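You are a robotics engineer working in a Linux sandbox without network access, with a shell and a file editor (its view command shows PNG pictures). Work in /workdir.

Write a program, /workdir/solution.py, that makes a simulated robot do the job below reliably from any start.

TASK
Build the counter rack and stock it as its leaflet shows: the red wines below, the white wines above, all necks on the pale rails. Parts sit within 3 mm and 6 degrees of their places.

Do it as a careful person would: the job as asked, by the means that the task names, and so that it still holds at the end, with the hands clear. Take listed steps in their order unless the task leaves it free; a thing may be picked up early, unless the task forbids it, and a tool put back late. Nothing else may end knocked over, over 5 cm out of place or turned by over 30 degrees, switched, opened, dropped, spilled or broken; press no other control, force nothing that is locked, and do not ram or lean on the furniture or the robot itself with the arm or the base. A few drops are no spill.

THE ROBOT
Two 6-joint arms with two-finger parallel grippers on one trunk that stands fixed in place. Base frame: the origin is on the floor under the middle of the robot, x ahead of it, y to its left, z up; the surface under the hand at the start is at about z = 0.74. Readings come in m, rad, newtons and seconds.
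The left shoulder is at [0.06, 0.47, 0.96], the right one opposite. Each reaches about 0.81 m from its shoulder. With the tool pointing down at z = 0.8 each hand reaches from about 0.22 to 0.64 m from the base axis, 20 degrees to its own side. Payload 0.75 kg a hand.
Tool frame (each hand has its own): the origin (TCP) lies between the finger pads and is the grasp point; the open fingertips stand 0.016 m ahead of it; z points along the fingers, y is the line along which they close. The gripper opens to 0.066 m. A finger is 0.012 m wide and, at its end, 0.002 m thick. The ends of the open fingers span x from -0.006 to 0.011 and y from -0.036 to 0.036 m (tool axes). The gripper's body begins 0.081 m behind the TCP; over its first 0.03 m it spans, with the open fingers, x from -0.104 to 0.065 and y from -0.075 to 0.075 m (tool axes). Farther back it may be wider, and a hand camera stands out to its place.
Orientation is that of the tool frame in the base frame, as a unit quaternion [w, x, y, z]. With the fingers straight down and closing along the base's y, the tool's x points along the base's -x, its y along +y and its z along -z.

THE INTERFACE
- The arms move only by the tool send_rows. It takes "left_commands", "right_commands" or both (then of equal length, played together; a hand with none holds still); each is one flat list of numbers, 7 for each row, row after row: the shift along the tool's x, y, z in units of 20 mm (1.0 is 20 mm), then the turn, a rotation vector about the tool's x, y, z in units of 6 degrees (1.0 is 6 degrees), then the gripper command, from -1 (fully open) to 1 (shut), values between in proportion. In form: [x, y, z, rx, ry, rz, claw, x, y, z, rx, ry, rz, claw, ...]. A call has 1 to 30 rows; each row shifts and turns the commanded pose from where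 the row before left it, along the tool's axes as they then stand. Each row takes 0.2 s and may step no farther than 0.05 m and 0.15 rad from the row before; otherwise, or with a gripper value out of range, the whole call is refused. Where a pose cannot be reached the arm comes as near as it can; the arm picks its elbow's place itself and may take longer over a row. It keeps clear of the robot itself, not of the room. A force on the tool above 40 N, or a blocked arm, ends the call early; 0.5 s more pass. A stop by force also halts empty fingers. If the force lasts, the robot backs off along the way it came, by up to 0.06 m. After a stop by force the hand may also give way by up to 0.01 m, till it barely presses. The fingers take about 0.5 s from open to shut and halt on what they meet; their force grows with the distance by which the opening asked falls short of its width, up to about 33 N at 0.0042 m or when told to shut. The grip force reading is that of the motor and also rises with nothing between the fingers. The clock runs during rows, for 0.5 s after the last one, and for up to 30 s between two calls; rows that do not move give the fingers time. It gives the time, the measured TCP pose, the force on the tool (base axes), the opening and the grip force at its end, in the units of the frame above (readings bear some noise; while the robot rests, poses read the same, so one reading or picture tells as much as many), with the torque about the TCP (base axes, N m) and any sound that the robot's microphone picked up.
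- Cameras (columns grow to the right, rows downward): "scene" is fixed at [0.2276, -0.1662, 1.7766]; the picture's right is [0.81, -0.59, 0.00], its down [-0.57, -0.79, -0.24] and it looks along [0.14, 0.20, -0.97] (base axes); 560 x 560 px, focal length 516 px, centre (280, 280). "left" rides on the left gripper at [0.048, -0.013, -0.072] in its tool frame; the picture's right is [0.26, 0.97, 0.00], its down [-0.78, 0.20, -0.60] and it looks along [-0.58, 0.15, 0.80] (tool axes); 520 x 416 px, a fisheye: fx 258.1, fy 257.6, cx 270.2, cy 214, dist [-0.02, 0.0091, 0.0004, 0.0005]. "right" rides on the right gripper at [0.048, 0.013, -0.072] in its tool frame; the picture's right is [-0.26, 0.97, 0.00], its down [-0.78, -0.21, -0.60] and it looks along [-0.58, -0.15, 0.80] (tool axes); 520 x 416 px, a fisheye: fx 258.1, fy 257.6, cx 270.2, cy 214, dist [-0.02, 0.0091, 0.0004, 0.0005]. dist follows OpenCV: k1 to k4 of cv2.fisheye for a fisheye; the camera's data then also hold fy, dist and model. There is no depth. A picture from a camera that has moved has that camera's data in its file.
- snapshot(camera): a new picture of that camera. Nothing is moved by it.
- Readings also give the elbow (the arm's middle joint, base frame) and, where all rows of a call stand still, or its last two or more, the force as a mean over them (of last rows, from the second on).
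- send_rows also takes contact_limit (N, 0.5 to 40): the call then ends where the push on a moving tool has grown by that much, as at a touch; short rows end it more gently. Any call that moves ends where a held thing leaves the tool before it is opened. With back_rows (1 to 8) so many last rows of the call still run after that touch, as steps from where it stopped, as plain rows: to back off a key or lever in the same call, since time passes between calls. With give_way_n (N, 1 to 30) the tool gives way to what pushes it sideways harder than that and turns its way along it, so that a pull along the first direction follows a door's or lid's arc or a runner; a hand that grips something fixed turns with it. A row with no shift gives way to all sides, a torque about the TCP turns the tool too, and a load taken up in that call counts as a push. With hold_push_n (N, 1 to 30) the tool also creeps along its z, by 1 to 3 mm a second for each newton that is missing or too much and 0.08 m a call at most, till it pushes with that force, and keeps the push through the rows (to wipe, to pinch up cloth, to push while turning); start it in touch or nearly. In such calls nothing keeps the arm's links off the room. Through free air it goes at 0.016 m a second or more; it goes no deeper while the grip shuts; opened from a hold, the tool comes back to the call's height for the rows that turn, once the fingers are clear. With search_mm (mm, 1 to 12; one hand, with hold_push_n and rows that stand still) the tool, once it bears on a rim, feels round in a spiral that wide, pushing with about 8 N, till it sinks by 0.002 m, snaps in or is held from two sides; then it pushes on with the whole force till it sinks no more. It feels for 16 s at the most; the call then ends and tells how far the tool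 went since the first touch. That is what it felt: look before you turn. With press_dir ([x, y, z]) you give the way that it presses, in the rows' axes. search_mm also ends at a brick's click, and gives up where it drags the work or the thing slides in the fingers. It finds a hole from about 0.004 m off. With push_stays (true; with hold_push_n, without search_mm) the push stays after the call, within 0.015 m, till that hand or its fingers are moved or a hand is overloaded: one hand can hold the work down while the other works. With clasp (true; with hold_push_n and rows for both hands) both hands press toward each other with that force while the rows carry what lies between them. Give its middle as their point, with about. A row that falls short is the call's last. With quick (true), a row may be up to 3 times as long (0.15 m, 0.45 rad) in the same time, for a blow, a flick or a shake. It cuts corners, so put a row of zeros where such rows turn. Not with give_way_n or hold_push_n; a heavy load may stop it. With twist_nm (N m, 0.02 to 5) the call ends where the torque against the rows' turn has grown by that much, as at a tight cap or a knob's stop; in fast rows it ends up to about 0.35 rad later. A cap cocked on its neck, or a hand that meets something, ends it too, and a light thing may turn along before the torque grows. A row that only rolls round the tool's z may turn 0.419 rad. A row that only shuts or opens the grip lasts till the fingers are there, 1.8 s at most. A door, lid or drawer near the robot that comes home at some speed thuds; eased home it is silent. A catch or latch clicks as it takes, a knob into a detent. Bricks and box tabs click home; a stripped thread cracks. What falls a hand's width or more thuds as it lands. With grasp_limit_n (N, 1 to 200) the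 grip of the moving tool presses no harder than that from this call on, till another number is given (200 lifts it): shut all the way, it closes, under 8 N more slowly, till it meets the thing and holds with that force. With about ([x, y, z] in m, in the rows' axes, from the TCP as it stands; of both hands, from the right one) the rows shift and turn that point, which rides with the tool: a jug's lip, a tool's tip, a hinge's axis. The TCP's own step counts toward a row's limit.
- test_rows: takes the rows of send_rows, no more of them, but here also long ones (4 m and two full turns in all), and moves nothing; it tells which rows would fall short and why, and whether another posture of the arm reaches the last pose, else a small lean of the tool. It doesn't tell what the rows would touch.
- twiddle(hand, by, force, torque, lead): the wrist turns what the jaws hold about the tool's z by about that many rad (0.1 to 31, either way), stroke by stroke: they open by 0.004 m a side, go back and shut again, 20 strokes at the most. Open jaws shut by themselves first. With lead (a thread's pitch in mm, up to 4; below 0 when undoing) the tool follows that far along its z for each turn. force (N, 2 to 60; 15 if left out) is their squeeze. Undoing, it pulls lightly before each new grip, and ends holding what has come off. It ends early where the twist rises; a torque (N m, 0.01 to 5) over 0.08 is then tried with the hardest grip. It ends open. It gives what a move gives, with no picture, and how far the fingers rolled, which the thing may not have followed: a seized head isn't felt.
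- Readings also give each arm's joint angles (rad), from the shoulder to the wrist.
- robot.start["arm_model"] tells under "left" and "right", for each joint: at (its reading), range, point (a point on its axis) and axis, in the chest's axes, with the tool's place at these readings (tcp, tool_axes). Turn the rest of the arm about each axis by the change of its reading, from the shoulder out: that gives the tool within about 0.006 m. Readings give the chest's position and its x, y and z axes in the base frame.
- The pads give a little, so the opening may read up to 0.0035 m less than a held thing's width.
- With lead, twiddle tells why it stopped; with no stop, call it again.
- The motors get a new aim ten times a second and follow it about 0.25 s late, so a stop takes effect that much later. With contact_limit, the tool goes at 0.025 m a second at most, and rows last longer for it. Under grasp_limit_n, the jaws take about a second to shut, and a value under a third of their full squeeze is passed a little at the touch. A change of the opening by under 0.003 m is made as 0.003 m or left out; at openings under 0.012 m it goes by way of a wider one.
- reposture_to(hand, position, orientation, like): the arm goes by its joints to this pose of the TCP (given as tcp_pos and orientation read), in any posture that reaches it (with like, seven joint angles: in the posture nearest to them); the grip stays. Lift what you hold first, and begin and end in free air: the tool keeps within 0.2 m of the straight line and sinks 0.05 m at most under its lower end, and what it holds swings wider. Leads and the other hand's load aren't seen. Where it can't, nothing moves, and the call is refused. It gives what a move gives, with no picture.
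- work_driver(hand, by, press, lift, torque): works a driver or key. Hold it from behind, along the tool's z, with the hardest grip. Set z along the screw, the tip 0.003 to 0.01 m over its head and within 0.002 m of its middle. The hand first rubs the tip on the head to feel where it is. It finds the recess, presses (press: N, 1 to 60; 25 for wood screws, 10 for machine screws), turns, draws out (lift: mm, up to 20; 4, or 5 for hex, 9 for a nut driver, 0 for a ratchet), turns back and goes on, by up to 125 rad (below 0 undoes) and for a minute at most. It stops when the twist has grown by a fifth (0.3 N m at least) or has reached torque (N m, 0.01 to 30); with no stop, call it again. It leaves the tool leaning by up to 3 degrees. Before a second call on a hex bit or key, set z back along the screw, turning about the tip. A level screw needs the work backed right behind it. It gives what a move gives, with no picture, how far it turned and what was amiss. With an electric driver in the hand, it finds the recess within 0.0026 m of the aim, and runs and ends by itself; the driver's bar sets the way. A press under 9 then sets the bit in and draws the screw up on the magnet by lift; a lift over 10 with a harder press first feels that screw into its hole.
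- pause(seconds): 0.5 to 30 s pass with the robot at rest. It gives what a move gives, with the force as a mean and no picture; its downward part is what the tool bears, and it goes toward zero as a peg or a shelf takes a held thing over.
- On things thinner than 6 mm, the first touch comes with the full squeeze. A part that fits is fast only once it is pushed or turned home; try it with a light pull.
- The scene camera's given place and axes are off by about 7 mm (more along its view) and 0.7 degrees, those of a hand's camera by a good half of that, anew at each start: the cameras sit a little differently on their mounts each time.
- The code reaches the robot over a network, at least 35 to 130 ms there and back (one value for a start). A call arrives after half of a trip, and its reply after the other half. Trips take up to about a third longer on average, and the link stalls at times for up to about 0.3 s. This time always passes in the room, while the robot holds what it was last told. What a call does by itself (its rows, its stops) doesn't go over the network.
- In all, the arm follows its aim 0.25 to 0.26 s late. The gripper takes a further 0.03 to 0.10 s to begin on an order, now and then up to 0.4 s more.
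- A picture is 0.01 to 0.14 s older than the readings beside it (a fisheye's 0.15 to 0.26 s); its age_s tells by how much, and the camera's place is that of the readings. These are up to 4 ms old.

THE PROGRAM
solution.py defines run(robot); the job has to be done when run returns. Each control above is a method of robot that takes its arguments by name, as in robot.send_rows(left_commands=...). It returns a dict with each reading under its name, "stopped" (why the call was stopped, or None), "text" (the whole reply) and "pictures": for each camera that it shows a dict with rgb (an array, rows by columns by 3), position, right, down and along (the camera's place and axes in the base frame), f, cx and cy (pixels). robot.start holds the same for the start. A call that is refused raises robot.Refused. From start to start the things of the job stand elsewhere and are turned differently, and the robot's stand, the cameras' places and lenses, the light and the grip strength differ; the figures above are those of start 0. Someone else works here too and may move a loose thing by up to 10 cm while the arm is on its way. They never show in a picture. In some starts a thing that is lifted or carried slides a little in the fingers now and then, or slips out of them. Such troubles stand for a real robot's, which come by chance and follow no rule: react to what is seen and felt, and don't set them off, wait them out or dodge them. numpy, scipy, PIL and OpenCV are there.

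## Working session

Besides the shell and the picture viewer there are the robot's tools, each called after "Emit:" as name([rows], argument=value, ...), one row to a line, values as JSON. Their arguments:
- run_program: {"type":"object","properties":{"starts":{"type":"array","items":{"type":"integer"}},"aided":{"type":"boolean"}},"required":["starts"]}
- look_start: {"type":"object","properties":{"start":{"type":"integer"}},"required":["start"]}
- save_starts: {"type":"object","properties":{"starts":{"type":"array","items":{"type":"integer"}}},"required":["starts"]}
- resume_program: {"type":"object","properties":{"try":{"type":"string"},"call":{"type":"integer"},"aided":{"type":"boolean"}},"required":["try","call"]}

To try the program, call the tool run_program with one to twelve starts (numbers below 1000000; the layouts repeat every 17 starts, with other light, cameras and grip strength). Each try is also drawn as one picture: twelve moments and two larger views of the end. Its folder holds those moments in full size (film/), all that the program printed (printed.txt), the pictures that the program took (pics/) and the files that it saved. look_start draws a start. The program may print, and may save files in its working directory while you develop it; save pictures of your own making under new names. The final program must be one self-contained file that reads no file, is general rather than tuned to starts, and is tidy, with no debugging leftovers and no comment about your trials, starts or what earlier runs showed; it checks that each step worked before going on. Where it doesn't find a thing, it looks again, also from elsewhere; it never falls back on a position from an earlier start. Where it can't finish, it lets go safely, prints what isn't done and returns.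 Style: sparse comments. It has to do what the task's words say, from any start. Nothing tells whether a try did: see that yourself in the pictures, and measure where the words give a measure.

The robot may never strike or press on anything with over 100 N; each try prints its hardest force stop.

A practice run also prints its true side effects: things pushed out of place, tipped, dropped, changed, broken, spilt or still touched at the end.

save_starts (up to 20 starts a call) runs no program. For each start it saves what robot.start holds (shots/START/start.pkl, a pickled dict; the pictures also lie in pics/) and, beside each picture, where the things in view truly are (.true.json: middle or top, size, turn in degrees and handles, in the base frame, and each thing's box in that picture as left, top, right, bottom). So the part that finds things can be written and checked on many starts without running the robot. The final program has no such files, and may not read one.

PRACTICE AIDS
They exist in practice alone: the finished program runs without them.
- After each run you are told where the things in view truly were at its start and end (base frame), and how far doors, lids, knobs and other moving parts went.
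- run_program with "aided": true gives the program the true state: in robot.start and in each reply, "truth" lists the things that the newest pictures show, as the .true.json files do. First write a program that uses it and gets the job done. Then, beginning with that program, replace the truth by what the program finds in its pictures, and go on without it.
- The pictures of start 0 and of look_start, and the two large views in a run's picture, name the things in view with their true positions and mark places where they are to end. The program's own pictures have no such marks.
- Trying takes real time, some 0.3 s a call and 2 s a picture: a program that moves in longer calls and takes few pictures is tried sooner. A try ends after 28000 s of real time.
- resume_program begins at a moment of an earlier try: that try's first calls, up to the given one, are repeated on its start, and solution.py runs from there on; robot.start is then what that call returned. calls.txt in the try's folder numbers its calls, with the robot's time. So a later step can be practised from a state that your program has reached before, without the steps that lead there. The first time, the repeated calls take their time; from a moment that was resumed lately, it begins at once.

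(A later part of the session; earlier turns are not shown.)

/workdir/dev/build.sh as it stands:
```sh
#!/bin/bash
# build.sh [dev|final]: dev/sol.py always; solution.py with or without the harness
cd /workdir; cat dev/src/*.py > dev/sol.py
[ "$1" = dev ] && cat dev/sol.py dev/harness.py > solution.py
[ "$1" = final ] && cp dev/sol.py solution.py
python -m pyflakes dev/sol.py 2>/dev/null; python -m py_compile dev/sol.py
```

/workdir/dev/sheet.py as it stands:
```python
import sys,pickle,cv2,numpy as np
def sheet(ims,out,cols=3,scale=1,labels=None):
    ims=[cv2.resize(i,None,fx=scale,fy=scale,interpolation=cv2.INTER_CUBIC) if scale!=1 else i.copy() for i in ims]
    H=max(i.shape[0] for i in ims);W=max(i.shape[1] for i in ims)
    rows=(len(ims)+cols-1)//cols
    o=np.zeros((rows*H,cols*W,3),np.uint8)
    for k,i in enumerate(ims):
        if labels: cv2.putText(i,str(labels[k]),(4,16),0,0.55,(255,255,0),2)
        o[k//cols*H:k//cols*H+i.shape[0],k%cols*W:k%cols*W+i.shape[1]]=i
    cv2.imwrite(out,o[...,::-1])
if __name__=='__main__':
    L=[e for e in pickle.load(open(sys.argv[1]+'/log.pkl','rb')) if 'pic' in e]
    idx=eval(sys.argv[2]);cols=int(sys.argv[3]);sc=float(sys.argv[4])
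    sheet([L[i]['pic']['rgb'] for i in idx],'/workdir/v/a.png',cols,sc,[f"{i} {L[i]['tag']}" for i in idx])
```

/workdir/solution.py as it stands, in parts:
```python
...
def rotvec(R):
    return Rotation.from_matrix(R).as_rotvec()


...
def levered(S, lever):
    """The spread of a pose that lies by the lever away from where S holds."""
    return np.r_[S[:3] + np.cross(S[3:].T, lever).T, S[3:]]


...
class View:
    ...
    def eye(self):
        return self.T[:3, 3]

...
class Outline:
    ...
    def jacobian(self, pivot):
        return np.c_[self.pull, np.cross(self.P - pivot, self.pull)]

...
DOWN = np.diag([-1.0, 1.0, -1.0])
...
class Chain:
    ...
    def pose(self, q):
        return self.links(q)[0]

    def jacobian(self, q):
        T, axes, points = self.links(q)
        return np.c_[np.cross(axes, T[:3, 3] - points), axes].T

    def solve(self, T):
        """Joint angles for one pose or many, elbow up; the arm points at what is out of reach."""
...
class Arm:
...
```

View /workdir/runs/011_start0/film.png

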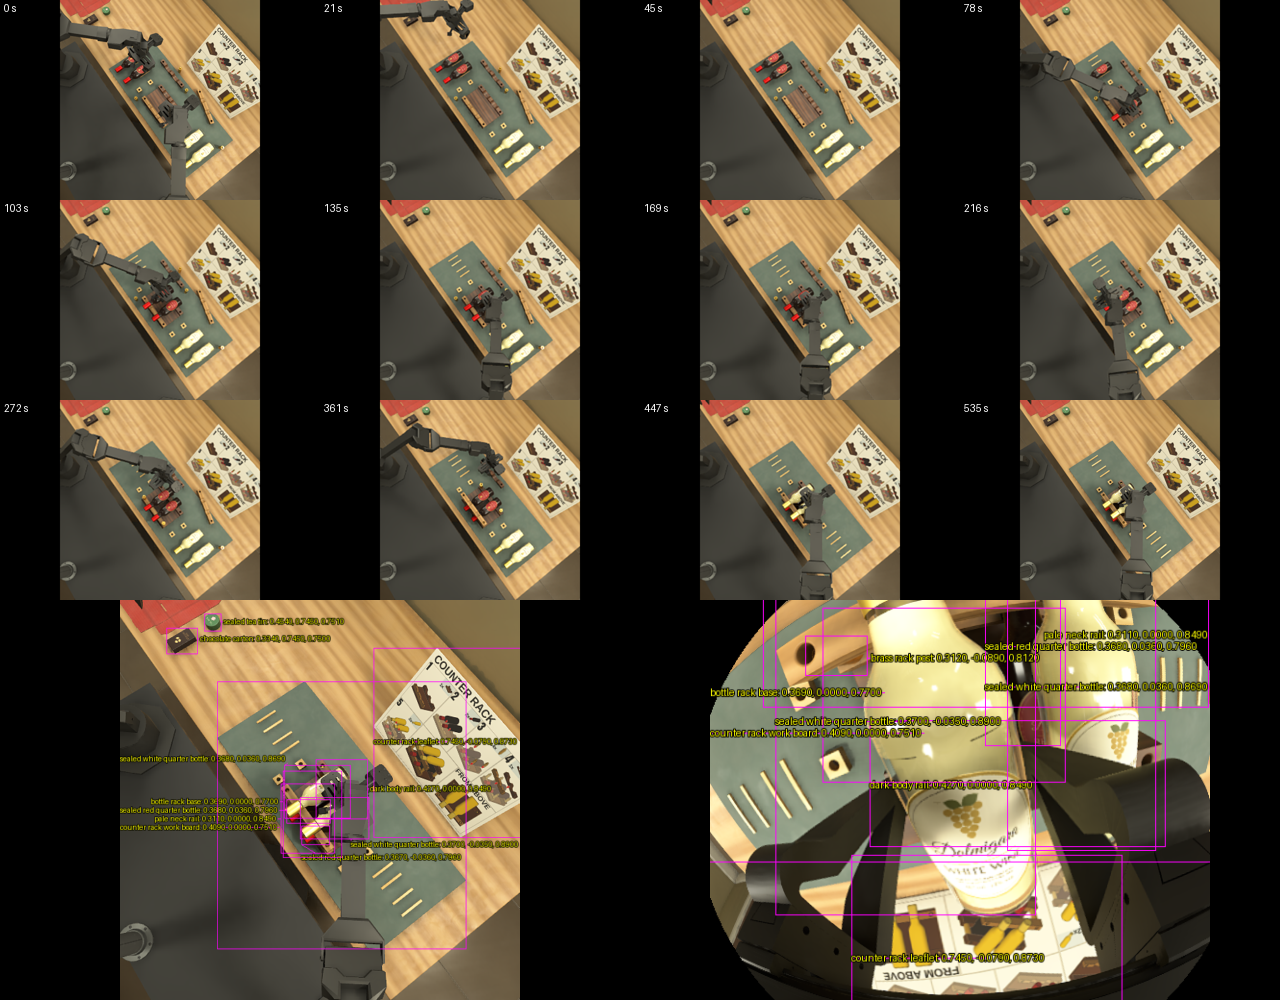

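```bash
cd /workdir/runs/011_start0; wc trace.txt; sed -n 1,140p trace.txt | cut -c1-210
```

```text
  535  8932 43213 trace.txt
   4.6    follow 18 miss [-1.2 -0.3 -2.4] [15 7 2 -17 6 21] F [6 6 2] w 66.0
   9.5    follow 20 miss [-0.7 0.9 -3.4] [-15 3 9 21 -3 -23] F [7 -7 4] w 66.0
  16.4    follow 20 miss [-4.6 -1.2 3.7] [-16 -7 -2 11 9 -22] F [-5 8 -1] w 66.0
  18.8    follow 7 miss [3.1 1.4 -0.6] [5 3 -1 4 -7 7] F [-8 6 -1] w 66.0
  21.4    follow 8 miss [-1.3 -0.7 0.2] [-1 -3 4 -3 -1 -5] F [10 -4 1] w 66.0
  23.6    follow 6 miss [-1.0 1.3 -0.3] [6 -10 12 -5 -11 6] F [10 -4 -2] w 66.0
  23.6 look 0 c5 l 0.2s d[-8.8 9.1 -1.8][-1.7 1.7 5.0] board 0.61 base 0.64/504
  23.6 look 1 c7 l 0.1s d[0.1 0.9 3.2][-0.3 0.4 -0.1] board 0.67 base 0.54/266
  23.6 look 2 c9 l 0.1s d[-1.6 0.8 2.4][-0.3 -0.2 -0.0] board 0.76 base 0.00/0
  23.6 look 3 c11 l 0.1s d[0.2 -0.6 0.1][-0.1 -0.1 0.1] board 0.76 base 0.69/137
  28.2    follow 14 miss [0.4 -0.1 -5.0] [6 12 6 -10 -3 7] F [6 6 0] w 66.0
  33.3    follow 21 miss [-2.3 0.6 0.1] [11 -4 5 -13 -2 19] F [-7 -11 -4] w 66.0
  35.7    follow 7 miss [0.9 1.4 -0.8] [3 10 -14 -5 10 0] F [-10 -9 -2] w 66.0
  38.3    follow 8 miss [0.6 1.0 -0.6] [0 -3 8 3 -16 1] F [13 6 1] w 66.0
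  40.5    follow 6 miss [-0.8 -0.7 2.7] [-0 -10 2 -0 2 -2] F [12 4 -0] w 66.0
  40.5 look 4 c14 r 0.2s d[-11.4 12.3 3.8][3.7 3.2 5.0] board 0.77 base 0.74/525
  40.5 look 5 c16 r 0.1s d[-1.5 -5.5 -1.1][-0.5 -0.4 0.1] board 0.67 base 0.62/326
  40.5 look 6 c18 r 0.1s d[-1.8 -1.5 -1.6][0.1 -0.0 0.1] board 0.72 base 0.70/24
  40.5 look 7 c20 r 0.1s d[-0.2 -0.1 -1.3][0.2 -0.1 0.0] board 0.73 base 0.83/149
  45.3    follow 15 miss [-1.5 3.2 -5.4] [-6 5 14 14 3 -9] F [8 -7 6] w 66.0
  45.3 SURVEY missing [] [('red', '[0.359 0.255 0.776]'), ('white', '[0.359 -0.235 0.776]'), ('white', '[0.359 -0.323 0.776]'), ('red', '[0.359 0.343 0.776]'), ('pale', '[0.558 -0.136 0.764]'), ('dark', '[0.527
  45.3 TAKE red left cost 1.3 [0.359 0.343 0.776] -> [0.361 -0.026 0.795] grip [-4 -1 -21] tool z [0.14 -0.12 -0.98] x [-0.99 -0.02 -0.14]
  58.2    follow 14 miss [1.6 -6.0 4.2] [-13 -7 -8 -2 1 -10] F [-1 0 4] w 66.0
  58.2 look 8 c24 l 0.2s d[-0.2 -0.5 2.0][0.2 -0.0 0.2] board 0.79 base 0.67/29 focus 0.64/108 moved[-2.6 -0.4 -1.3] err[-1.3 -0.1 -0.3] tilt 90
  59.5    follow 2 miss [3.6 -1.6 1.5] [-0 4 -13 -1 3 1] F [-0 -0 2] w 66.0
  59.5 look 9 c26 l 0.1s d[-0.6 -0.1 -0.2][0.1 0.0 -0.0] board 0.76 base 0.66/21 focus 0.64/107 moved[-0.5 -0.0 -0.1] err[-1.7 -0.1 -0.4] tilt 90
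  60.7    follow 1 miss [0.5 0.1 0.3] [-1 1 -3 6 4 -2] F [9 -2 -5] w 66.0
  62.8    follow 7 miss [-0.2 0.4 1.3] [2 -4 0 -3 5 4] F [0 0 4] w 66.0
  62.8   settled 0.5
  62.8 look 10 c29 l 0.5s d[1.1 0.7 -0.2][-0.3 0.3 0.2] board 0.77 base 0.00/0 focus 0.49/105 moved[0.7 0.8 2.5] err[-1.0 0.7 2.1] tilt 90
  64.3    follow 1 miss [-0.5 0.2 -0.9] [-2 2 0 8 -0 -8] F [-2 1 3] w 66.0
  64.3   settled 0.8
  65.6 grip 0.0 -> 50.5
  67.6    follow 6 miss [-0.7 0.3 -2.3] [0 6 1 -1 -2 4] F [3 -0 -11] w 50.5
  67.6 look 11 c33 l 0.2s d[0.0 -0.7 -1.1][-0.0 -0.1 -0.5] board 0.73 base 0.70/14 held 0.56/106 slid[-1.2 -0.3 -0.3][-0.2 -0.2 -0.3] err[-0.4 -0.2 1.3] tilt 90
  67.6 PUT
  72.4    follow 18 miss [-1.8 1.0 -7.9] [-6 15 -3 12 4 -4] F [-10 14 -1] w 50.5
  72.4 look 12 c35 l 0.2s d[-0.8 0.3 0.5][0.0 -0.1 0.2] board 0.73 base 0.64/144 held 0.57/107 slid[0.5 0.1 0.1][0.0 -0.3 0.3] err[-1.2 -0.8 1.2] tilt 90
  74.0    follow 3 miss [-0.7 3.9 -4.0] [0 1 11 7 3 1] F [1 -1 2] w 50.5
  74.9    follow 1 miss [2.6 -1.8 0.6] [2 7 -15 1 0 0] F [-4 6 -3] w 50.5
  75.9    follow 1 miss [-0.3 1.4 1.2] [0 0 -5 2 14 -3] F [-7 11 -3] w 50.5
  76.8    follow 1 miss [-0.4 0.8 -0.7] [0 -1 4 0 -0 -2] F [3 -6 -1] w 50.5
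  77.8    follow 1 miss [-0.1 0.3 -0.6] [0 1 0 0 1 -2] F [-6 10 -4] w 50.5
  77.8   settled 0.9
  77.8 look 13 c41 l 0.2s d[-0.9 0.2 -0.5][-0.0 0.1 -0.2] board 0.70 base 0.66/102 held 0.53/107 slid[-0.1 0.0 -0.1][0.4 -0.2 -0.4] err[-0.9 -0.6 1.3] tilt 89
  77.8   settled 1.4
  79.8    follow 5 miss [0.2 -0.6 2.3] [-0 -6 5 0 -5 -2] F [-7 11 6] w 50.5
  79.8 look 14 c43 l 0.5s d[0.6 -0.1 0.1][0.0 -0.1 0.1] board 0.75 base 0.63/83 held 0.48/107 slid[-0.0 0.0 0.2][0.1 -0.3 -0.1] err[-1.4 -0.5 0.9] tilt 90
  81.7 grip 64.0 -> 63.5
  84.1    follow 7 miss [1.8 -2.9 8.2] [1 -9 -8 -2 -3 6] F [9 -14 -2] w 63.5
  84.1 look 15 c46 l 0.2s d[0.1 1.1 -1.6][0.1 0.1 -0.0] board 0.76 base 0.68/321 focus 0.72/112 moved[1.3 -0.6 2.0] err[-1.2 -0.1 0.8] tilt 90
  84.1 PUT off 2.2 mm 0.0 deg
  84.1 TAKE red left cost 1.4 [0.357 0.255 0.777] -> [0.360 0.046 0.795] grip [-4 -0 -22] tool z [0.02 -0.12 -0.99] x [-1.00 0.00 -0.02]
  88.4    follow 14 miss [-2.3 -2.5 2.4] [-4 -11 9 -12 -8 -1] F [0 -1 5] w 63.5
  88.4 look 16 c48 l 0.2s d[-0.5 0.3 -0.4][0.2 -0.0 0.3] board 0.79 base 0.71/127 focus 0.64/127 moved[0.1 -0.0 -1.3] err[-0.9 -0.0 0.7] tilt 90
  89.6    follow 1 miss [-0.4 0.6 1.3] [2 -10 11 -3 -12 8] F [-7 6 1] w 63.5
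  89.6 look 17 c50 l 0.1s d[-0.1 0.2 -0.5][0.0 0.1 -0.0] board 0.79 base 0.70/115 focus 0.65/120 moved[-0.4 0.0 -0.4] err[-1.3 0.0 0.3] tilt 90
  91.9    follow 7 miss [1.5 -0.8 1.2] [2 0 -6 -3 5 -3] F [-4 3 4] w 63.5
  92.9    follow 1 miss [-0.8 0.2 -0.0] [0 0 0 -1 4 -2] F [-2 1 0] w 63.5
  92.9   settled 0.6
  92.9 look 18 c53 l 0.1s d[0.2 -0.3 -0.1][-0.0 -0.1 -0.0] board 0.68 base 0.64/21 focus 0.54/109 moved[-0.4 0.1 0.6] err[-1.7 0.1 0.9] tilt 90
  94.0    follow 1 miss [0.6 -1.0 0.5] [-2 -1 0 2 -5 -7] F [-0 1 4] w 63.5
  95.0    follow 1 miss [-1.7 0.3 -0.8] [0 2 0 -4 6 5] F [-4 3 1] w 63.5
  95.9    follow 1 miss [0.5 0.5 -0.0] [0 0 0 6 -1 -1] F [-1 1 2] w 63.5
  95.9   settled 0.8
  97.3 grip 0.0 -> 50.8
  99.5    follow 6 miss [-0.8 2.2 -2.6] [4 4 5 -2 -2 7] F [2 -1 -11] w 50.8
  99.5 look 19 c59 l 0.1s d[-0.2 0.3 -0.2][0.0 0.1 0.1] board 0.76 base 0.70/78 held 0.57/105 slid[0.8 -0.2 -0.8][-0.2 0.1 0.1] err[-1.6 0.6 2.0] tilt 90
  99.5 PUT
 103.0    follow 12 miss [-0.1 4.0 -7.5] [3 9 9 5 -3 -1] F [1 -2 1] w 50.8
 103.0 look 20 c61 l 0.6s d[-0.5 -0.1 -0.3][-0.1 -0.0 -0.1] board 0.76 base 0.64/105 held 0.47/107 slid[-0.5 -0.1 0.0][-0.3 -0.3 -0.2] err[-0.9 0.3 2.0] tilt 89
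 105.0    follow 3 miss [0.6 1.7 -3.9] [1 6 3 6 -4 -9] F [0 -1 1] w 50.8
 106.0    follow 1 miss [-0.9 0.9 -2.8] [0 5 0 -0 3 6] F [8 -10 -10] w 50.8
 107.0    follow 1 miss [-0.8 0.9 -2.8] [0 5 0 -0 3 1] F [7 -9 -9] w 50.8
 107.9    follow 1 miss [-0.8 0.9 -2.8] [0 5 0 -0 3 1] F [5 -7 -10] w 50.8
 108.9    follow 1 miss [1.0 -0.5 -1.0] [0 2 0 3 -6 -4] F [9 -11 -10] w 50.8
 109.8    follow 1 miss [0.2 0.3 -0.0] [0 0 0 2 0 -4] F [5 -7 -9] w 50.8
 109.8   settled 0.7
 109.8 look 21 c68 l 0.4s d[0.1 -0.1 -0.1][0.0 -0.0 0.0] board 0.68 base 0.63/94 held 0.50/105 slid[0.4 -0.2 -0.1][-0.1 0.7 -0.3] err[-0.9 -0.4 1.7] tilt 89
 109.8   settled 1.0
 112.1    follow 5 miss [-0.3 -0.3 2.4] [-1 -2 -5 2 9 -3] F [-3 6 4] w 50.8
 112.1 look 22 c70 l 0.5s d[0.3 0.1 -0.1][0.0 0.0 -0.0] board 0.70 base 0.65/75 held 0.46/105 slid[0.4 0.1 0.2][0.1 0.0 0.0] err[-1.3 0.5 0.9] tilt 90
 113.8 grip 64.0 -> 63.8
 116.0    follow 7 miss [2.5 -2.1 6.6] [1 -5 -13 -1 6 3] F [0 -2 -7] w 63.8
 116.0 look 23 c73 l 0.2s d[-0.3 -0.2 0.2][-0.1 -0.0 0.0] board 0.78 base 0.63/285 focus 0.55/119 moved[-0.7 -0.0 0.9] err[-1.7 0.1 -0.2] tilt 90
 116.0 PUT off 1.4 mm 0.5 deg
 116.0 TAKE red right cost 2.6 [0.362 -0.025 0.797] -> [0.360 -0.026 0.795] grip [-4 0 -22] tool z [0.00 0.12 -0.99] x [-1.00 0.01 -0.00]
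 122.0    follow 21 miss [-0.8 -3.0 -0.1] [10 -7 7 -21 3 14] F [6 5 2] w 63.8
 127.8    follow 21 miss [-0.4 7.8 0.6] [15 17 -34 -15 11 20] F [-4 -6 2] w 66.0
 127.8 look 24 c76 r 0.2s d[-0.4 -1.2 -1.1][0.0 -0.1 0.1] board 0.82 base 0.72/358 focus 0.75/145 moved[0.5 -1.4 -0.7] err[-0.2 -0.2 0.9] tilt 90
 129.0    follow 1 miss [-0.1 2.3 1.1] [4 2 -8 -4 1 3] F [12 16 -2] w 66.0
 129.0 look 25 c78 r 0.2s d[0.5 -0.2 -0.5][-0.2 -0.0 -0.1] board 0.80 base 0.71/353 focus 0.75/142 moved[-0.0 0.1 -0.2] err[-0.2 -0.2 0.7] tilt 90
 131.5    follow 7 miss [0.8 -2.7 1.4] [-4 -2 -1 -2 11 -6] F [-4 -4 4] w 66.0
 132.4    follow 1 miss [0.7 -0.0 0.6] [0 -1 0 -3 -1 -2] F [-2 -2 4] w 66.0
 132.4   settled 0.6
 132.4 look 26 c81 r 0.2s d[-0.3 -0.1 -0.2][-0.1 0.1 0.1] board 0.76 base 0.70/173 focus 0.61/125 moved[0.1 0.1 0.1] err[-0.0 -0.3 0.8] tilt 90
 133.6    follow 1 miss [0.2 1.4 0.7] [0 -1 0 4 -5 -1] F [-0 0 3] w 66.0
 134.6    follow 1 miss [-0.0 -0.7 -0.1] [0 0 0 -2 3 -2] F [-6 -8 1] w 66.0
 134.6   settled 0.8
 135.9 grip 0.0 -> 51.0
 137.9    follow 6 miss [1.1 -2.6 -4.8] [-4 4 9 -2 -9 -2] F [1 1 -11] w 51.0
 137.9 look 27 c86 r 0.2s d[0.3 -0.2 0.2][-0.0 -0.1 0.0] board 0.80 base 0.69/211 held 0.58/125 slid[-0.1 0.4 -0.9][0.5 0.7 0.6] err[0.5 -0.4 1.6] tilt 90
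 137.9 PUT
 139.7    follow 3 miss [1.3 -3.0 -3.3] [-4 4 5 -4 -2 -1] F [14 18 -7] w 51.0
 139.7 look 28 c88 r 0.2s d[-0.3 0.6 -0.3][-0.1 0.1 -0.0] board 0.82 base 0.71/223 held 0.58/125 slid[-0.0 -0.0 0.0][-0.2 0.1 0.0] err[0.4 0.3 2.3] tilt 90
 141.3    follow 3 miss [-0.2 -0.3 -0.1] [0 3 -6 -1 9 1] F [1 2 1] w 51.0
 141.3   settled 0.7
 141.3 look 29 c90 r 0.2s d[0.0 -0.6 -0.5][-0.2 0.1 -0.1] board 0.81 base 0.73/188 held 0.54/125 slid[0.4 -0.2 0.7][0.0 -1.2 -0.5] err[-0.2 -0.4 1.7] tilt 91
 141.3   settled 1.4
 143.5    follow 6 miss [3.9 -0.0 2.0] [-6 0 -7 -0 0 -3] F [-8 -12 3] w 51.0
 143.5 look 30 c92 r 0.2s d[-0.5 0.8 0.4][0.1 -0.2 0.1] board 0.73 base 0.74/126 held 0.54/125 slid[0.1 -0.0 0.2][-0.0 -0.1 -0.1] err[-0.3 -0.7 0.9] tilt 90
 145.0 grip 64.0 -> 64.0
 147.2    follow 7 miss [4.2 -1.1 3.7] [-7 -6 -0 0 -5 -3] F [2 3 -7] w 64.0
 147.2 look 31 c95 r 0.2s d[0.5 0.8 0.0][0.2 -0.1 -0.0] board 0.79 base 0.72/305 focus 0.76/135 moved[3.0 0.0 1.6] err[-0.7 -0.0 0.5] tilt 90
 147.2 PUT off 3.5 mm 0.7 deg
 147.2 TAKE red right cost 2.0 [0.363 -0.026 0.796] -> [0.360 -0.026 0.794] grip [-4 0 -22] tool z [0.01 0.12 -0.99] x [-1.00 -0.00 -0.01]
 149.2    follow 3 miss [-0.9 0.7 -0.4] [3 -2 6 -2 -7 2] F [13 16 -3] w 64.0
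 149.2 look 32 c97 r 0.2s d[0.1 -0.6 0.3][-0.1 0.1 -0.0] board 0.81 base 0.71/343 focus 0.77/142 moved[0.1 -0.1 -0.2] err[-0.5 -0.0 0.4] tilt 90
 151.6    follow 7 miss [1.1 0.6 1.1] [-1 3 -9 0 7 -2] F [-9 -11 3] w 64.0
 151.6   settled 0.9
 151.6 look 33 c99 r 0.2s d[-0.1 0.8 0.2][0.1 -0.1 0.0] board 0.76 base 0.74/152 focus 0.60/126 moved[0.2 -0.0 0.5] err[-0.3 -0.2 0.8] tilt 90
 152.8    follow 1 miss [0.9 1.1 1.1] [0 -2 0 -0 -6 2] F [-4 -7 3] w 64.0
 153.7    follow 1 miss [-0.4 -0.4 -0.0] [0 0 0 0 3 1] F [-3 -4 1] w 64.0
 153.7   settled 0.9
 155.1 grip 0.0 -> 50.8
 157.1    follow 6 miss [-1.6 -1.4 -2.7] [2 1 8 -3 -2 4] F [0 0 -10] w 50.8
 157.1 look 34 c104 r 0.2s d[0.3 -0.5 -0.4][-0.0 0.0 -0.1] board 0.81 base 0.71/224 held 0.62/125 slid[-0.4 0.3 -0.3][0.5 1.2 0.6] err[0.4 0.0 1.0] tilt 90
 157.1 PUT
 158.8    follow 3 miss [-0.8 -1.2 -4.9] [-0 9 -1 1 3 -6] F [14 18 -8] w 50.8
 158.8 look 35 c106 r 0.2s d[0.4 0.3 0.9][0.0 -0.1 -0.0] board 0.82 base 0.71/220 held 0.58/125 slid[-0.0 -0.1 0.1][-0.1 0.1 0.1] err[-0.1 0.1 1.9] tilt 90
 160.4    follow 3 miss [-1.1 -0.6 0.9] [1 -3 1 1 5 3] F [-2 -2 2] w 50.8
 161.4    follow 1 miss [-1.0 -0.5 -0.3] [0 0 0 3 5 -4] F [-4 -3 1] w 50.8
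 162.3    follow 1 miss [-1.0 -0.5 -0.6] [0 1 0 3 4 -4] F [-9 -11 -2] w 50.8
 163.3    follow 1 miss [1.6 0.3 0.1] [0 0 0 -6 -6 2] F [2 2 -2] w 50.8
 164.2    follow 1 miss [-0.3 0.4 0.0] [0 0 0 3 -1 2] F [2 2 -4] w 50.8
 164.2   settled 0.7
 164.2 look 36 c112 r 0.2s d[0.1 -0.2 -0.3][-0.1 0.0 -0.0] board 0.81 base 0.73/183 held 0.55/125 slid[0.4 0.1 0.3][0.3 -1.4 -0.6] err[-0.2 0.3 1.6] tilt 91
 164.2   settled 1.6
 165.4    follow 1 miss [-0.5 0.2 -0.0] [0 0 0 3 1 1] F [2 3 -4] w 50.8
 166.4    follow 1 miss [-0.8 -0.1 -0.0] [0 0 0 3 3 1] F [-5 -6 -5] w 50.8
```

```bash
cd /workdir/runs/011_start0; sed -n '150,400p' trace.txt | grep -v "follow 1 " | sed 's/ board [0-9.]*//; s/ c[0-9]* \([lr]\) [0-9.]*s//; s/ F \[.*//' | grep -v settled | cut -c1-150
```

```text
 174.2 look 38 d[0.1 0.3 0.0][-0.0 -0.1 0.1] base 0.73/185 held 0.54/125 slid[-0.2 0.1 -0.3][0.3 0.2 0.1] err[-0.3 -0.1 1.2] tilt 91
 179.2 look 39 d[-0.1 -0.3 -0.1][-0.1 0.0 -0.0] base 0.72/184 held 0.55/125 slid[-0.1 -0.0 0.0][0.1 -0.1 0.0] err[0.3 -0.2 1.4] tilt 91
 181.4    follow 6 miss [0.2 0.1 3.2] [1 -3 -7 -5 13 10]
 181.4 look 40 d[-0.1 0.3 -0.1][0.1 -0.1 0.0] base 0.72/160 held 0.54/125 slid[0.3 -0.3 0.7][0.1 -0.2 -0.2] err[0.1 -0.8 1.1] tilt 90
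 183.0 grip 64.0 -> 63.8
 185.2    follow 7 miss [0.8 2.7 4.4] [2 -1 -13 1 6 -5]
 185.2 look 41 d[-0.0 -0.2 -0.0][-0.1 -0.0 -0.1] base 0.72/364 focus 0.76/142 moved[-0.7 -0.0 1.6] err[-0.3 0.2 0.4] tilt 90
 185.2 PUT off 1.8 mm 0.2 deg
 185.2 TAKE post right cost 1.0 [0.523 -0.003 0.785] -> [0.305 0.099 0.812] grip [-1 0 14] tool z [0.10 0.52 -0.85] x [-0.14 -0.83 -0.53]
 191.3    follow 21 miss [1.5 2.0 1.4] [1 10 -24 -2 10 10]
 191.3 look 42 d[0.4 -0.1 0.3][0.3 -0.2 -0.0] base 0.57/29 focus 0.75/94 moved[-0.5 0.0 0.3] err[0.2 0.2 0.9] tilt 0
 192.5 look 43 d[-0.8 0.0 -1.3][0.0 0.1 0.0] base 0.65/29 focus 0.76/95 moved[-0.1 -0.1 0.1] err[0.1 0.2 0.9] tilt 0
 194.8    follow 7 miss [0.1 -0.2 1.6] [-0 -6 8 1 -5 -1]
 194.8 look 44 d[0.1 0.7 -0.3][-0.1 -0.3 -0.1] base 0.53/7 focus 0.74/99 moved[-0.0 0.4 0.1] err[-0.0 0.6 1.1] tilt 0
 197.4 grip 0.0 -> 17.0
 199.3    follow 6 miss [1.2 0.7 -4.9] [1 19 -22 -6 8 1]
 199.3 look 45 d[-0.8 0.5 0.2][0.1 0.1 0.3] base 0.25/3 held 0.73/88 slid[0.0 0.1 -0.2][0.4 -0.3 0.2] err[-0.5 0.6 0.6] tilt 1
 199.3 PUT
 203.1    follow 13 miss [-1.6 -3.4 -1.7] [2 -11 27 -4 -16 1]
 203.1 look 46 d[-0.3 0.0 -0.7][0.0 -0.2 -0.1] base 0.71/179 held 0.81/89 slid[0.1 -0.0 -0.1][0.0 -0.2 -0.2] err[-0.0 -0.1 0.0] tilt 1
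 204.7    follow 3 miss [0.6 -0.8 1.5] [1 -5 4 -11 -1 5]
 208.6 look 47 d[0.1 0.2 0.9][0.1 0.0 -0.1] base 0.70/160 held 0.76/89 slid[-0.1 -0.0 0.2][-0.0 0.3 0.1] err[-0.0 0.7 0.6] tilt 0
 209.7 look 48 d[0.2 -0.1 0.0][0.0 0.0 -0.1] base 0.68/160 held 0.77/88 slid[-0.0 -0.0 0.0][0.1 -0.0 0.2] err[0.6 0.0 0.3] tilt 0
 211.9    follow 6 miss [-0.3 -0.6 2.3] [0 -8 7 -1 -3 11]
 211.9 look 49 d[0.2 0.1 0.4][0.0 -0.1 0.1] base 0.67/135 held 0.77/84 slid[0.1 0.0 -0.3][-0.1 -0.4 -0.1] err[0.3 -0.6 0.4] tilt 0
 213.4 grip 33.0 -> 33.0
 215.6    follow 7 miss [-2.4 -2.0 0.1] [1 -8 14 6 -1 2]
 215.6 look 50 d[-0.3 -0.4 -0.5][0.1 0.0 -0.0] base 0.67/157 focus 0.85/92 moved[-0.2 -0.3 0.0] err[0.3 0.1 0.5] tilt 0
 215.6 PUT off 0.5 mm 0.0 deg
 215.6 TAKE post left cost 0.4 [0.575 0.123 0.776] -> [0.305 -0.079 0.812] grip [-0 0 14] tool z [0.38 -0.13 -0.92] x [-0.86 0.32 -0.40]
 223.8    follow 24 miss [0.7 5.5 -2.6] [-6 -11 19 30 -8 -7]
 229.7    follow 22 miss [-2.3 -5.1 2.3] [-10 0 -7 4 5 -4]
 229.7 look 51 d[0.2 0.9 -0.1][0.1 -0.1 0.1] base 0.00/0 focus 0.64/92 moved[0.1 0.8 -0.4] err[0.3 1.2 0.7] tilt 0
 230.9 look 52 d[-0.3 -0.4 -0.3][-0.1 0.1 -0.1] base 0.00/0 focus 0.67/93 moved[-0.2 0.1 0.2] err[0.1 1.4 0.8] tilt 0
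 233.2    follow 7 miss [0.8 -0.5 1.0] [1 2 -8 -3 5 5]
 233.2 look 53 d[0.7 -0.2 0.9][-0.0 -0.3 0.1] base 0.00/0 focus 0.72/101 moved[0.2 0.0 0.1] err[0.3 1.4 0.9] tilt 0
 237.8 grip 0.0 -> 16.8
 239.8    follow 6 miss [-1.2 0.5 -3.5] [0 6 -2 -4 5 7]
 239.8 look 54 d[-0.0 0.3 0.1][-0.1 0.0 -0.1] base 0.00/0 held 0.70/89 slid[-0.7 0.1 -0.6][0.2 -0.3 0.7] err[0.3 1.9 0.3] tilt 0
 239.8 PUT
 243.9    follow 15 miss [0.8 0.8 1.6] [-2 -6 7 14 -5 -11]
 243.9 look 55 d[-0.2 0.2 -1.8][0.1 -0.1 -0.1] base 0.69/195 held 0.71/89 slid[0.1 -0.0 -0.2][0.0 -0.0 0.0] err[-0.3 -0.3 0.5] tilt 1
 245.7    follow 4 miss [2.1 1.9 -0.5] [1 -4 8 14 -7 -4]
 247.6 look 56 d[-0.4 -0.3 0.7][0.1 0.1 0.1] base 0.62/181 held 0.66/89 slid[-0.1 0.0 0.1][0.0 -0.0 0.1] err[-0.7 0.1 0.8] tilt 0
 249.8    follow 6 miss [-0.8 0.8 1.3] [0 -9 14 -5 -10 3]
 249.8 look 57 d[0.3 -0.3 -0.7][0.0 -0.0 0.1] base 0.64/159 held 0.66/86 slid[0.2 -0.1 -0.4][0.0 -0.3 0.1] err[0.1 -0.6 0.4] tilt 0
 251.3 grip 32.8 -> 32.8
 253.5    follow 7 miss [0.3 -0.2 3.5] [0 -5 -1 0 2 1]
 253.5 look 58 d[-0.5 0.2 -0.5][0.1 -0.1 0.0] base 0.67/168 focus 0.75/92 moved[-0.2 -0.3 0.1] err[-0.8 -0.2 0.6] tilt 0
 253.5 PUT off 0.5 mm 0.1 deg
 253.5 TAKE post left cost 0.4 [0.265 0.127 0.785] -> [0.420 0.099 0.812] grip [4 0 13] tool z [0.00 -0.00 -1.00] x [-0.77 0.64 -0.00]
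 257.5    follow 11 miss [-2.0 -2.8 2.5] [-7 -6 0 -2 -4 -11]
 257.5 look 59 d[-0.6 0.5 -0.2][0.2 0.1 0.2] base 0.62/188 focus 0.68/76 moved[-0.1 -0.3 0.3] err[-0.5 -0.0 0.9] tilt 0
 258.7 look 60 d[-0.6 -0.7 0.0][0.1 0.1 -0.1] base 0.65/181 focus 0.67/74 moved[-0.1 -0.1 0.2] err[-0.4 0.2 1.1] tilt 0
 261.1    follow 7 miss [1.2 -0.3 1.6] [2 -6 4 0 -8 -3]
 263.0 look 61 d[0.7 0.8 -0.1][0.2 0.1 -0.1] base 0.65/152 focus 0.58/95 moved[-0.1 0.1 0.1] err[-0.5 0.3 1.2] tilt 0
 265.5 grip 0.0 -> 17.0
 267.5    follow 6 miss [0.8 -0.6 -1.9] [3 5 -0 -4 -7 2]
 267.5 look 62 d[-0.2 -0.1 0.2][0.2 -0.0 -0.1] base 0.62/37 held 0.67/83 slid[0.4 0.0 -1.0][-1.0 0.1 -0.8] err[-0.5 -0.1 1.6] tilt 0
 267.5 PUT
 272.2    follow 17 miss [-0.5 2.3 -2.3] [3 4 1 -2 7 -0]
 272.2 look 63 d[-0.7 -0.8 1.3][-0.0 0.0 0.1] base 0.56/202 held 0.67/83 slid[0.1 -0.0 0.0][-0.1 0.3 0.2] err[-0.2 0.4 1.5] tilt 1
 274.0    follow 4 miss [-0.9 0.2 -0.2] [-0 1 -1 -2 4 -0]
 278.8 look 64 d[0.1 -0.1 -0.3][0.1 -0.2 -0.1] base 0.52/194 held 0.63/84 slid[0.1 -0.0 -0.2][0.1 -0.2 0.2] err[-0.2 0.1 1.7] tilt 0
 281.0    follow 6 miss [-0.1 -0.7 2.0] [-0 -4 1 -2 -1 3]
 281.0 look 65 d[-0.4 0.2 -0.5][0.1 0.1 0.1] base 0.53/167 held 0.62/84 slid[0.1 0.0 -0.2][-0.2 0.1 0.0] err[-0.4 0.6 1.2] tilt 0
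 282.6 grip 33.0 -> 33.0
 284.7    follow 7 miss [1.2 -1.3 -0.0] [0 5 -9 -1 2 3]
 284.7 look 66 d[-0.4 -0.0 -0.2][-0.0 0.1 0.0] base 0.53/217 focus 0.72/76 moved[-0.2 -0.4 1.4] err[-0.3 0.4 1.8] tilt 0
 284.7 PUT off 1.6 mm 0.1 deg
 284.7 TAKE post right cost 0.2 [0.478 -0.360 0.786] -> [0.419 -0.079 0.812] grip [2 0 13] tool z [0.12 -0.07 -0.99] x [-0.86 0.50 -0.14]
 290.2    follow 21 miss [0.1 -1.8 -2.5] [13 3 6 -24 1 16]
 294.2    follow 15 miss [-0.4 2.3 3.6] [2 -10 1 9 1 -4]
 294.2 look 67 d[-0.9 -1.6 -2.0][0.2 -0.2 0.0] base 0.00/0 focus 0.77/79 moved[0.4 0.4 -0.2] err[0.0 -0.1 1.2] tilt 0
 296.6    follow 7 miss [1.4 2.7 0.3] [4 3 -7 4 1 -2]
 297.5 look 68 d[0.3 0.2 0.4][-0.1 -0.2 0.1] base 0.00/0 focus 0.73/98 moved[0.3 0.0 -0.1] err[0.3 -0.1 1.1] tilt 0
 301.1 grip 0.0 -> 17.0
 303.1    follow 6 miss [-1.5 0.3 -1.1] [-0 3 -1 6 7 -12]
 303.1 look 69 d[-0.5 0.2 -0.1][0.2 0.1 0.1] base 0.00/0 held 0.71/84 slid[0.2 0.1 0.3][0.8 0.4 0.4] err[-0.5 0.6 1.1] tilt 2
 303.1 PUT
 308.3    follow 20 miss [3.2 -1.9 -1.2] [-1 6 -7 -18 3 13]
 308.3 look 70 d[-0.3 -0.2 -0.4][0.1 0.1 0.1] base 0.69/256 held 0.76/86 slid[-0.0 0.0 0.1][-0.2 -0.1 -0.2] err[-0.8 -0.3 0.7] tilt 1
 310.1    follow 4 miss [0.4 -0.7 -2.1] [1 7 -6 -8 6 5]
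 314.8 look 71 d[-0.4 0.5 -0.0][0.0 -0.1 0.0] base 0.69/232 held 0.73/86 slid[-0.0 -0.0 0.1][-0.0 0.1 0.2] err[-0.6 0.0 1.2] tilt 0
 316.8    follow 5 miss [0.0 0.8 2.0] [3 -4 0 -5 -1 6]
 316.8 look 72 d[0.0 -0.3 0.1][-0.1 -0.0 0.1] base 0.67/212 held 0.71/85 slid[-0.0 -0.0 -0.1][-0.2 0.8 0.1] err[-0.4 -0.6 0.6] tilt 1
 318.5 grip 33.0 -> 33.0
 320.6    follow 7 miss [2.6 0.8 3.2] [-0 -2 -7 -6 -2 1]
 320.6 look 73 d[-0.0 -0.8 -0.2][-0.0 0.1 -0.1] base 0.63/219 focus 0.76/78 moved[0.0 -0.2 0.8] err[-0.5 -0.2 1.3] tilt 0
 320.6 PUT off 0.9 mm 0.0 deg
 320.6 TAKE pale right cost 0.9 [0.559 -0.136 0.763] -> [0.305 0.010 0.849] grip [0 -1 12] tool z [0.10 0.30 -0.95] x [-0.29 -0.90 -0.31]
 323.7    follow 9 miss [-0.6 -0.6 2.2] [-2 -9 10 5 -4 6]
 323.7 look 74 d[-0.2 -0.4 -1.1][-0.1 0.2 0.0] base 0.58/106 focus 0.66/180 moved[-0.0 0.3 -0.4] err[0.9 0.7 -1.0] tilt 0
 325.2    follow 2 miss [-0.8 1.4 -1.2] [2 4 -4 2 3 2]
 325.2 look 75 d[0.1 -0.2 0.9][0.1 0.0 -0.1] base 0.60/108 focus 0.71/180 moved[-0.4 0.1 -0.0] err[0.6 0.7 -1.0] tilt 0
 328.5    follow 7 miss [0.5 1.0 -0.9] [2 6 -10 -5 4 9]
 328.5 look 76 d[-0.3 0.4 0.0][-0.0 -0.0 0.1] base 0.40/58 focus 0.71/174 moved[-0.1 0.2 0.7] err[0.3 1.0 -0.3] tilt 0
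 331.0 grip 0.0 -> 21.3
 333.0    follow 6 miss [-0.7 0.2 -2.5] [2 7 -6 -3 5 2]
 333.0 look 77 d[0.2 -0.8 -0.6][0.0 0.1 -0.3] base 0.55/106 held 0.70/181 slid[-0.2 -0.1 -0.5][-0.3 0.2 0.5] err[-0.0 0.6 -0.2] tilt 0
 333.0 PUT
 336.8    follow 13 miss [0.7 -2.6 1.1] [-0 -10 12 -11 -6 4]
 336.8 look 78 d[0.7 -0.8 0.3][0.0 -0.0 0.0] base 0.70/174 held 0.73/182 slid[-0.1 -0.1 0.1][0.0 -0.1 0.0] err[-0.4 0.6 0.2] tilt 1
 338.5    follow 4 miss [0.6 -1.1 1.4] [-2 -5 4 -1 -1 2]
 340.4 look 79 d[-0.2 0.3 -0.1][0.1 -0.1 -0.0] base 0.56/127 held 0.72/182 slid[0.0 0.0 0.1][-0.1 -0.0 0.0] err[-0.0 0.3 -1.1] tilt 0
 342.4    follow 5 miss [1.0 0.8 0.7] [-2 3 -7 3 5 -6]
 342.4 look 80 d[-0.1 -0.0 -0.3][0.0 0.1 0.1] base 0.58/116 held 0.69/183 slid[-0.0 0.0 0.0][-0.0 0.0 -0.0] err[-0.5 0.1 -0.6] tilt 0
 344.0 grip 37.3 -> 37.2
 346.1    follow 7 miss [0.3 2.6 1.2] [1 3 -9 3 -0 -8]
 346.1 look 81 d[0.1 -0.5 0.9][-0.1 0.0 0.1] base 0.49/196 focus 0.85/216 moved[0.2 -0.8 -0.0] err[-0.8 -0.3 0.0] tilt 0
 346.1 PUT off 0.4 mm 2.0 deg
 346.1 TAKE dark left cost 0.9 [0.528 0.135 0.764] -> [0.421 0.009 0.849] grip [0 -1 12] tool z [0.01 -0.31 -0.95] x [-0.00 0.95 -0.31]
 352.2    follow 22 miss [-0.4 3.9 -3.6] [-8 -2 14 23 -1 -9]
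 357.4    follow 21 miss [0.7 -5.1 2.5] [-9 3 -14 9 -1 -7]
 357.4 look 82 d[0.3 -0.9 -0.0][-0.2 0.2 0.0] base 0.53/98 focus 0.69/158 moved[-0.6 -1.2 -0.8] err[-0.1 -0.5 -0.6] tilt 0
 358.6 look 83 d[0.1 -0.4 0.7][-0.1 -0.1 0.0] base 0.58/88 focus 0.71/162 moved[0.0 -0.7 -0.7] err[0.3 -1.1 -1.3] tilt 0
 360.9    follow 7 miss [-0.6 -0.9 -0.3] [-2 3 -4 0 4 -5]
 360.9 look 84 d[0.8 -0.1 -0.0][-0.1 -0.4 0.2] base 0.60/3 focus 0.64/159 moved[0.0 -1.3 0.1] err[0.3 -2.5 -1.2] tilt 0
 365.4 grip 0.0 -> 21.0
 367.3    follow 6 miss [-0.4 0.5 -2.1] [-0 5 -3 2 3 -1]
 367.3 look 85 d[0.0 0.2 0.4][-0.0 0.1 0.0] base 0.53/82 held 0.62/177 slid[-0.1 0.5 -0.9][0.1 -0.1 0.1] err[0.4 -2.4 -1.0] tilt 0
 367.3 PUT
 370.3    follow 9 miss [0.6 -0.0 -0.4] [-2 -1 3 7 -6 1]
 370.3 look 86 d[-0.2 0.2 0.2][-0.1 -0.0 0.0] base 0.55/138 held 0.68/171 slid[0.8 -0.3 -0.8][0.5 0.1 -0.3] err[0.1 -0.1 0.2] tilt 1
 372.3    follow 4 miss [-2.9 1.8 -3.8] [-1 -6 24 -4 -12 -1]
 377.1 look 87 d[1.1 0.8 0.3][-0.0 -0.1 0.1] base 0.62/81 held 0.64/173 slid[0.3 0.1 0.2][-0.4 -0.5 0.3] err[0.5 0.2 -0.5] tilt 1
 382.1 look 88 d[0.0 0.2 0.3][-0.0 0.1 -0.0] base 0.61/90 held 0.63/175 slid[0.0 0.1 0.2][-0.4 -0.1 0.2] err[0.5 0.0 0.1] tilt 1
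 383.2 look 89 d[0.1 0.0 0.0][0.0 -0.1 -0.1] base 0.61/81 held 0.63/175 slid[-0.0 0.0 0.0][-0.2 -0.0 0.0] err[0.4 0.9 -0.5] tilt 1
 385.4    follow 6 miss [-0.1 0.2 0.9] [0 -5 8 -1 -6 -1]
 385.4 look 90 d[-0.3 -0.1 -0.2][0.0 0.1 -0.0] base 0.56/64 held 0.59/175 slid[-1.1 0.1 0.4][-0.0 0.1 -0.1] err[0.8 -1.3 -0.4] tilt 1
 387.0 grip 37.0 -> 37.0
 389.2    follow 7 miss [-0.5 0.8 0.2] [0 -3 5 -1 0 -1]
 389.2 look 91 d[0.1 -0.3 1.0][0.1 -0.0 -0.0] base 0.52/154 focus 0.74/211 moved[-0.5 -0.5 -1.2] err[0.6 -1.0 -1.2] tilt 0
 389.2 PUT off 1.4 mm 1.0 deg
 389.2 TAKE white right cost 1.4 [0.357 -0.325 0.778] -> [0.360 0.046 0.868] grip [-4 1 -21] tool z [0.14 0.12 -0.98] x [-0.99 0.03 -0.14]
 395.2    follow 23 miss [1.8 0.0 -1.3] [13 5 0 -24 -4 17]
 398.9    follow 14 miss [-0.4 3.5 2.7] [6 -11 6 11 -11 -4]
 398.9 look 92 d[0.3 0.1 0.6][0.2 -0.0 0.0] base 0.73/48 focus 0.70/129 moved[1.0 2.2 0.4] err[0.1 0.4 3.3] tilt 90
 400.1 look 93 d[-0.9 0.2 -0.1][0.0 -0.0 0.2] base 0.74/43 focus 0.69/128 moved[0.1 -0.1 -0.4] err[0.3 0.5 2.9] tilt 90
 402.5    follow 7 miss [1.9 2.0 2.0] [1 -2 -6 7 4 -9]
 403.4 look 94 d[0.3 0.1 0.0][0.1 0.0 0.1] base 0.00/0 focus 0.70/122 moved[0.4 -0.1 -0.0] err[0.7 0.4 2.9] tilt 90
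 406.9 grip 0.0 -> 51.0
 408.8    follow 6 miss [-0.7 0.2 -1.5] [-2 5 -1 9 2 -14]
 408.8 look 95 d[-0.3 -0.9 -1.2][0.3 -0.1 0.2] base 0.76/30 held 0.63/123 slid[0.4 0.3 0.7][0.1 -0.2 -0.3] err[0.2 0.1 1.6] tilt 90
 408.8 PUT
 414.0    follow 20 miss [2.5 1.3 -9.9] [4 43 -50 -18 23 8]
 414.0 look 96 d[0.1 -1.1 0.6][-0.1 -0.1 -0.2] base 0.68/181 held 0.68/122 slid[-0.1 -0.0 0.0][-0.2 0.2 0.2] err[0.1 0.6 2.0] tilt 90
 415.6    follow 3 miss [2.0 -0.7 -8.5] [-1 20 -10 -8 0 6]
 418.6 look 97 d[-0.0 0.3 0.4][0.0 -0.1 0.1] base 0.69/199 held 0.66/122 slid[-0.0 -0.0 -0.0][-0.0 0.3 0.1] err[0.4 0.3 3.0] tilt 90
 420.8    follow 6 miss [0.1 -1.3 2.6] [-2 -16 23 2 -13 7]
```

```bash
cd /workdir/dev
cat > t21.py <<'E'
from util import *
from scipy.optimize import least_squares
run=sys.argv[1]
M=pickle.load(open(f'/workdir/runs/{run}/moves.pkl','rb'))
st=pickle.load(open(f'/workdir/shots/{int(run.split("start")[1])}/start.pkl','rb'))
class Rb: start=st
for name in ('left','right'):
    arm=Arm(Rb,name);ch=arm.chain;T0=ch.pose(arm.q)
    print(name,'start rot err',rotvec(DOWN@T0[:3,:3].T)*1000)
    m=[e for e in M if e['arm']==name and e['free']]
    rows=[]
    for e in m:
        T=ch.pose(e['aim']);J=ch.jacobian(e['aim'])
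        A=np.linalg.solve(J,levered(np.eye(6),T[:3,3]-T0[:3,3]))
        rows.append((A,e['q']-e['aim'],e['q']-e['before'],J[2],e['load'],e['n'],e['aim']))
    A,r,dq,Jz,load,n,aim=map(np.array,zip(*rows))
    sg=np.sign(dq);ok=np.abs(dq)>0.002
    ok&=(n<9)[:,None]|(np.abs(dq)>0.15)
    def model(x):
        E,c,b,b2,k,g=x[:6],*x[6:].reshape(5,6)
        return A@E+c-sg*(b+b2*np.abs(Jz))-k*Jz*load[:,None]-g*Jz
    f=least_squares(lambda x:np.r_[((model(x)-r)*1000)[ok],x*20],np.zeros(36),loss='soft_l1',f_scale=2)
    x=f.x*1000;print('E',x[:6].round(1));
    for nm,v in zip(('const','band','band*Jz','load','grav'),x[6:].reshape(5,6)): print(nm,v.round(1))
    res=np.where(ok,(r-model(f.x))*1000,np.nan)
    for lab,sel in (('nudge',n==1),('glide',(n>1)&(n<9)),('sweep',n>=9)): print(lab,sel.sum(),np.nanstd(res[sel],0).round(1),'bias*sg',np.nanmean((res*sg)[sel],0).round(1))
    print('Jz',Jz.mean(0).round(2),Jz.std(0).round(2))
E
python t21.py 011_start0
```

```text
left start rot err [ -8.2583 -13.3453   2.6989]
E [  0.8   0.3   6.   -8.1 -18.3  -1.6]
const [-1.2 -0.2  3.6 -6.6  6.   1.9]
band [1.3 6.  7.9 1.1 2.1 2.1]
band*Jz [  0.   17.  -11.    6.    0.2   0. ]
load [  -0.     9.8   11.4 -164.2   -6.8    0. ]
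grav [ 0.  37.2  1.1 76.3 19.   0. ]
nudge 50 [3.1 3.8 6.8 3.  4.1 4.2] bias*sg [ 0.8  1.1  1.4  0.2 -0.1  0.6]
glide 29 [3.  3.5 5.5 3.1 4.1 3.7] bias*sg [-0.6 -0.2 -0.7 -0.2 -1.  -0.2]
sweep 18 [3.9 8.3 3.8 0.8 3.9 3.9] bias*sg [-0.1  2.8  0.8 -0.3  2.7  0.9]
Jz [ 0.   -0.51 -0.3  -0.01 -0.03 -0.  ] [0.   0.11 0.05 0.02 0.03 0.  ]
right start rot err [ 13.7752 -10.6424  -0.    ]
E [  1.7   2.2  10.2  14.8 -13.6   0.5]
const [ 0.5 -2.3 17.  -0.  -4.2  0.3]
band [ 2.3  0.3 10.2  1.5  4.1  1.4]
band*Jz [ -0.   26.9 -16.4  15.1 -25.8   0. ]
load [  0.   16.   -1.3  81.4 109.6   0. ]
grav [  0.   47.7 -15.9  18.3  49.    0. ]
nudge 68 [ 3.  10.7  6.1  2.9  6.1  4.1] bias*sg [-2.2  3.5  0.8  0.5 -0.4  0.4]
glide 44 [2.3 4.3 6.6 3.6 5.5 4.5] bias*sg [-0.  -1.  -0.9 -0.5  0.2 -0.7]
sweep 18 [3.8 8.8 9.7 1.4 4.4 4.3] bias*sg [ 1.7  1.1 -1.8 -0.8  2.9  1.1]
Jz [ 0.   -0.52 -0.3   0.01 -0.03 -0.  ] [0.   0.09 0.04 0.02 0.02 0.  ]
```

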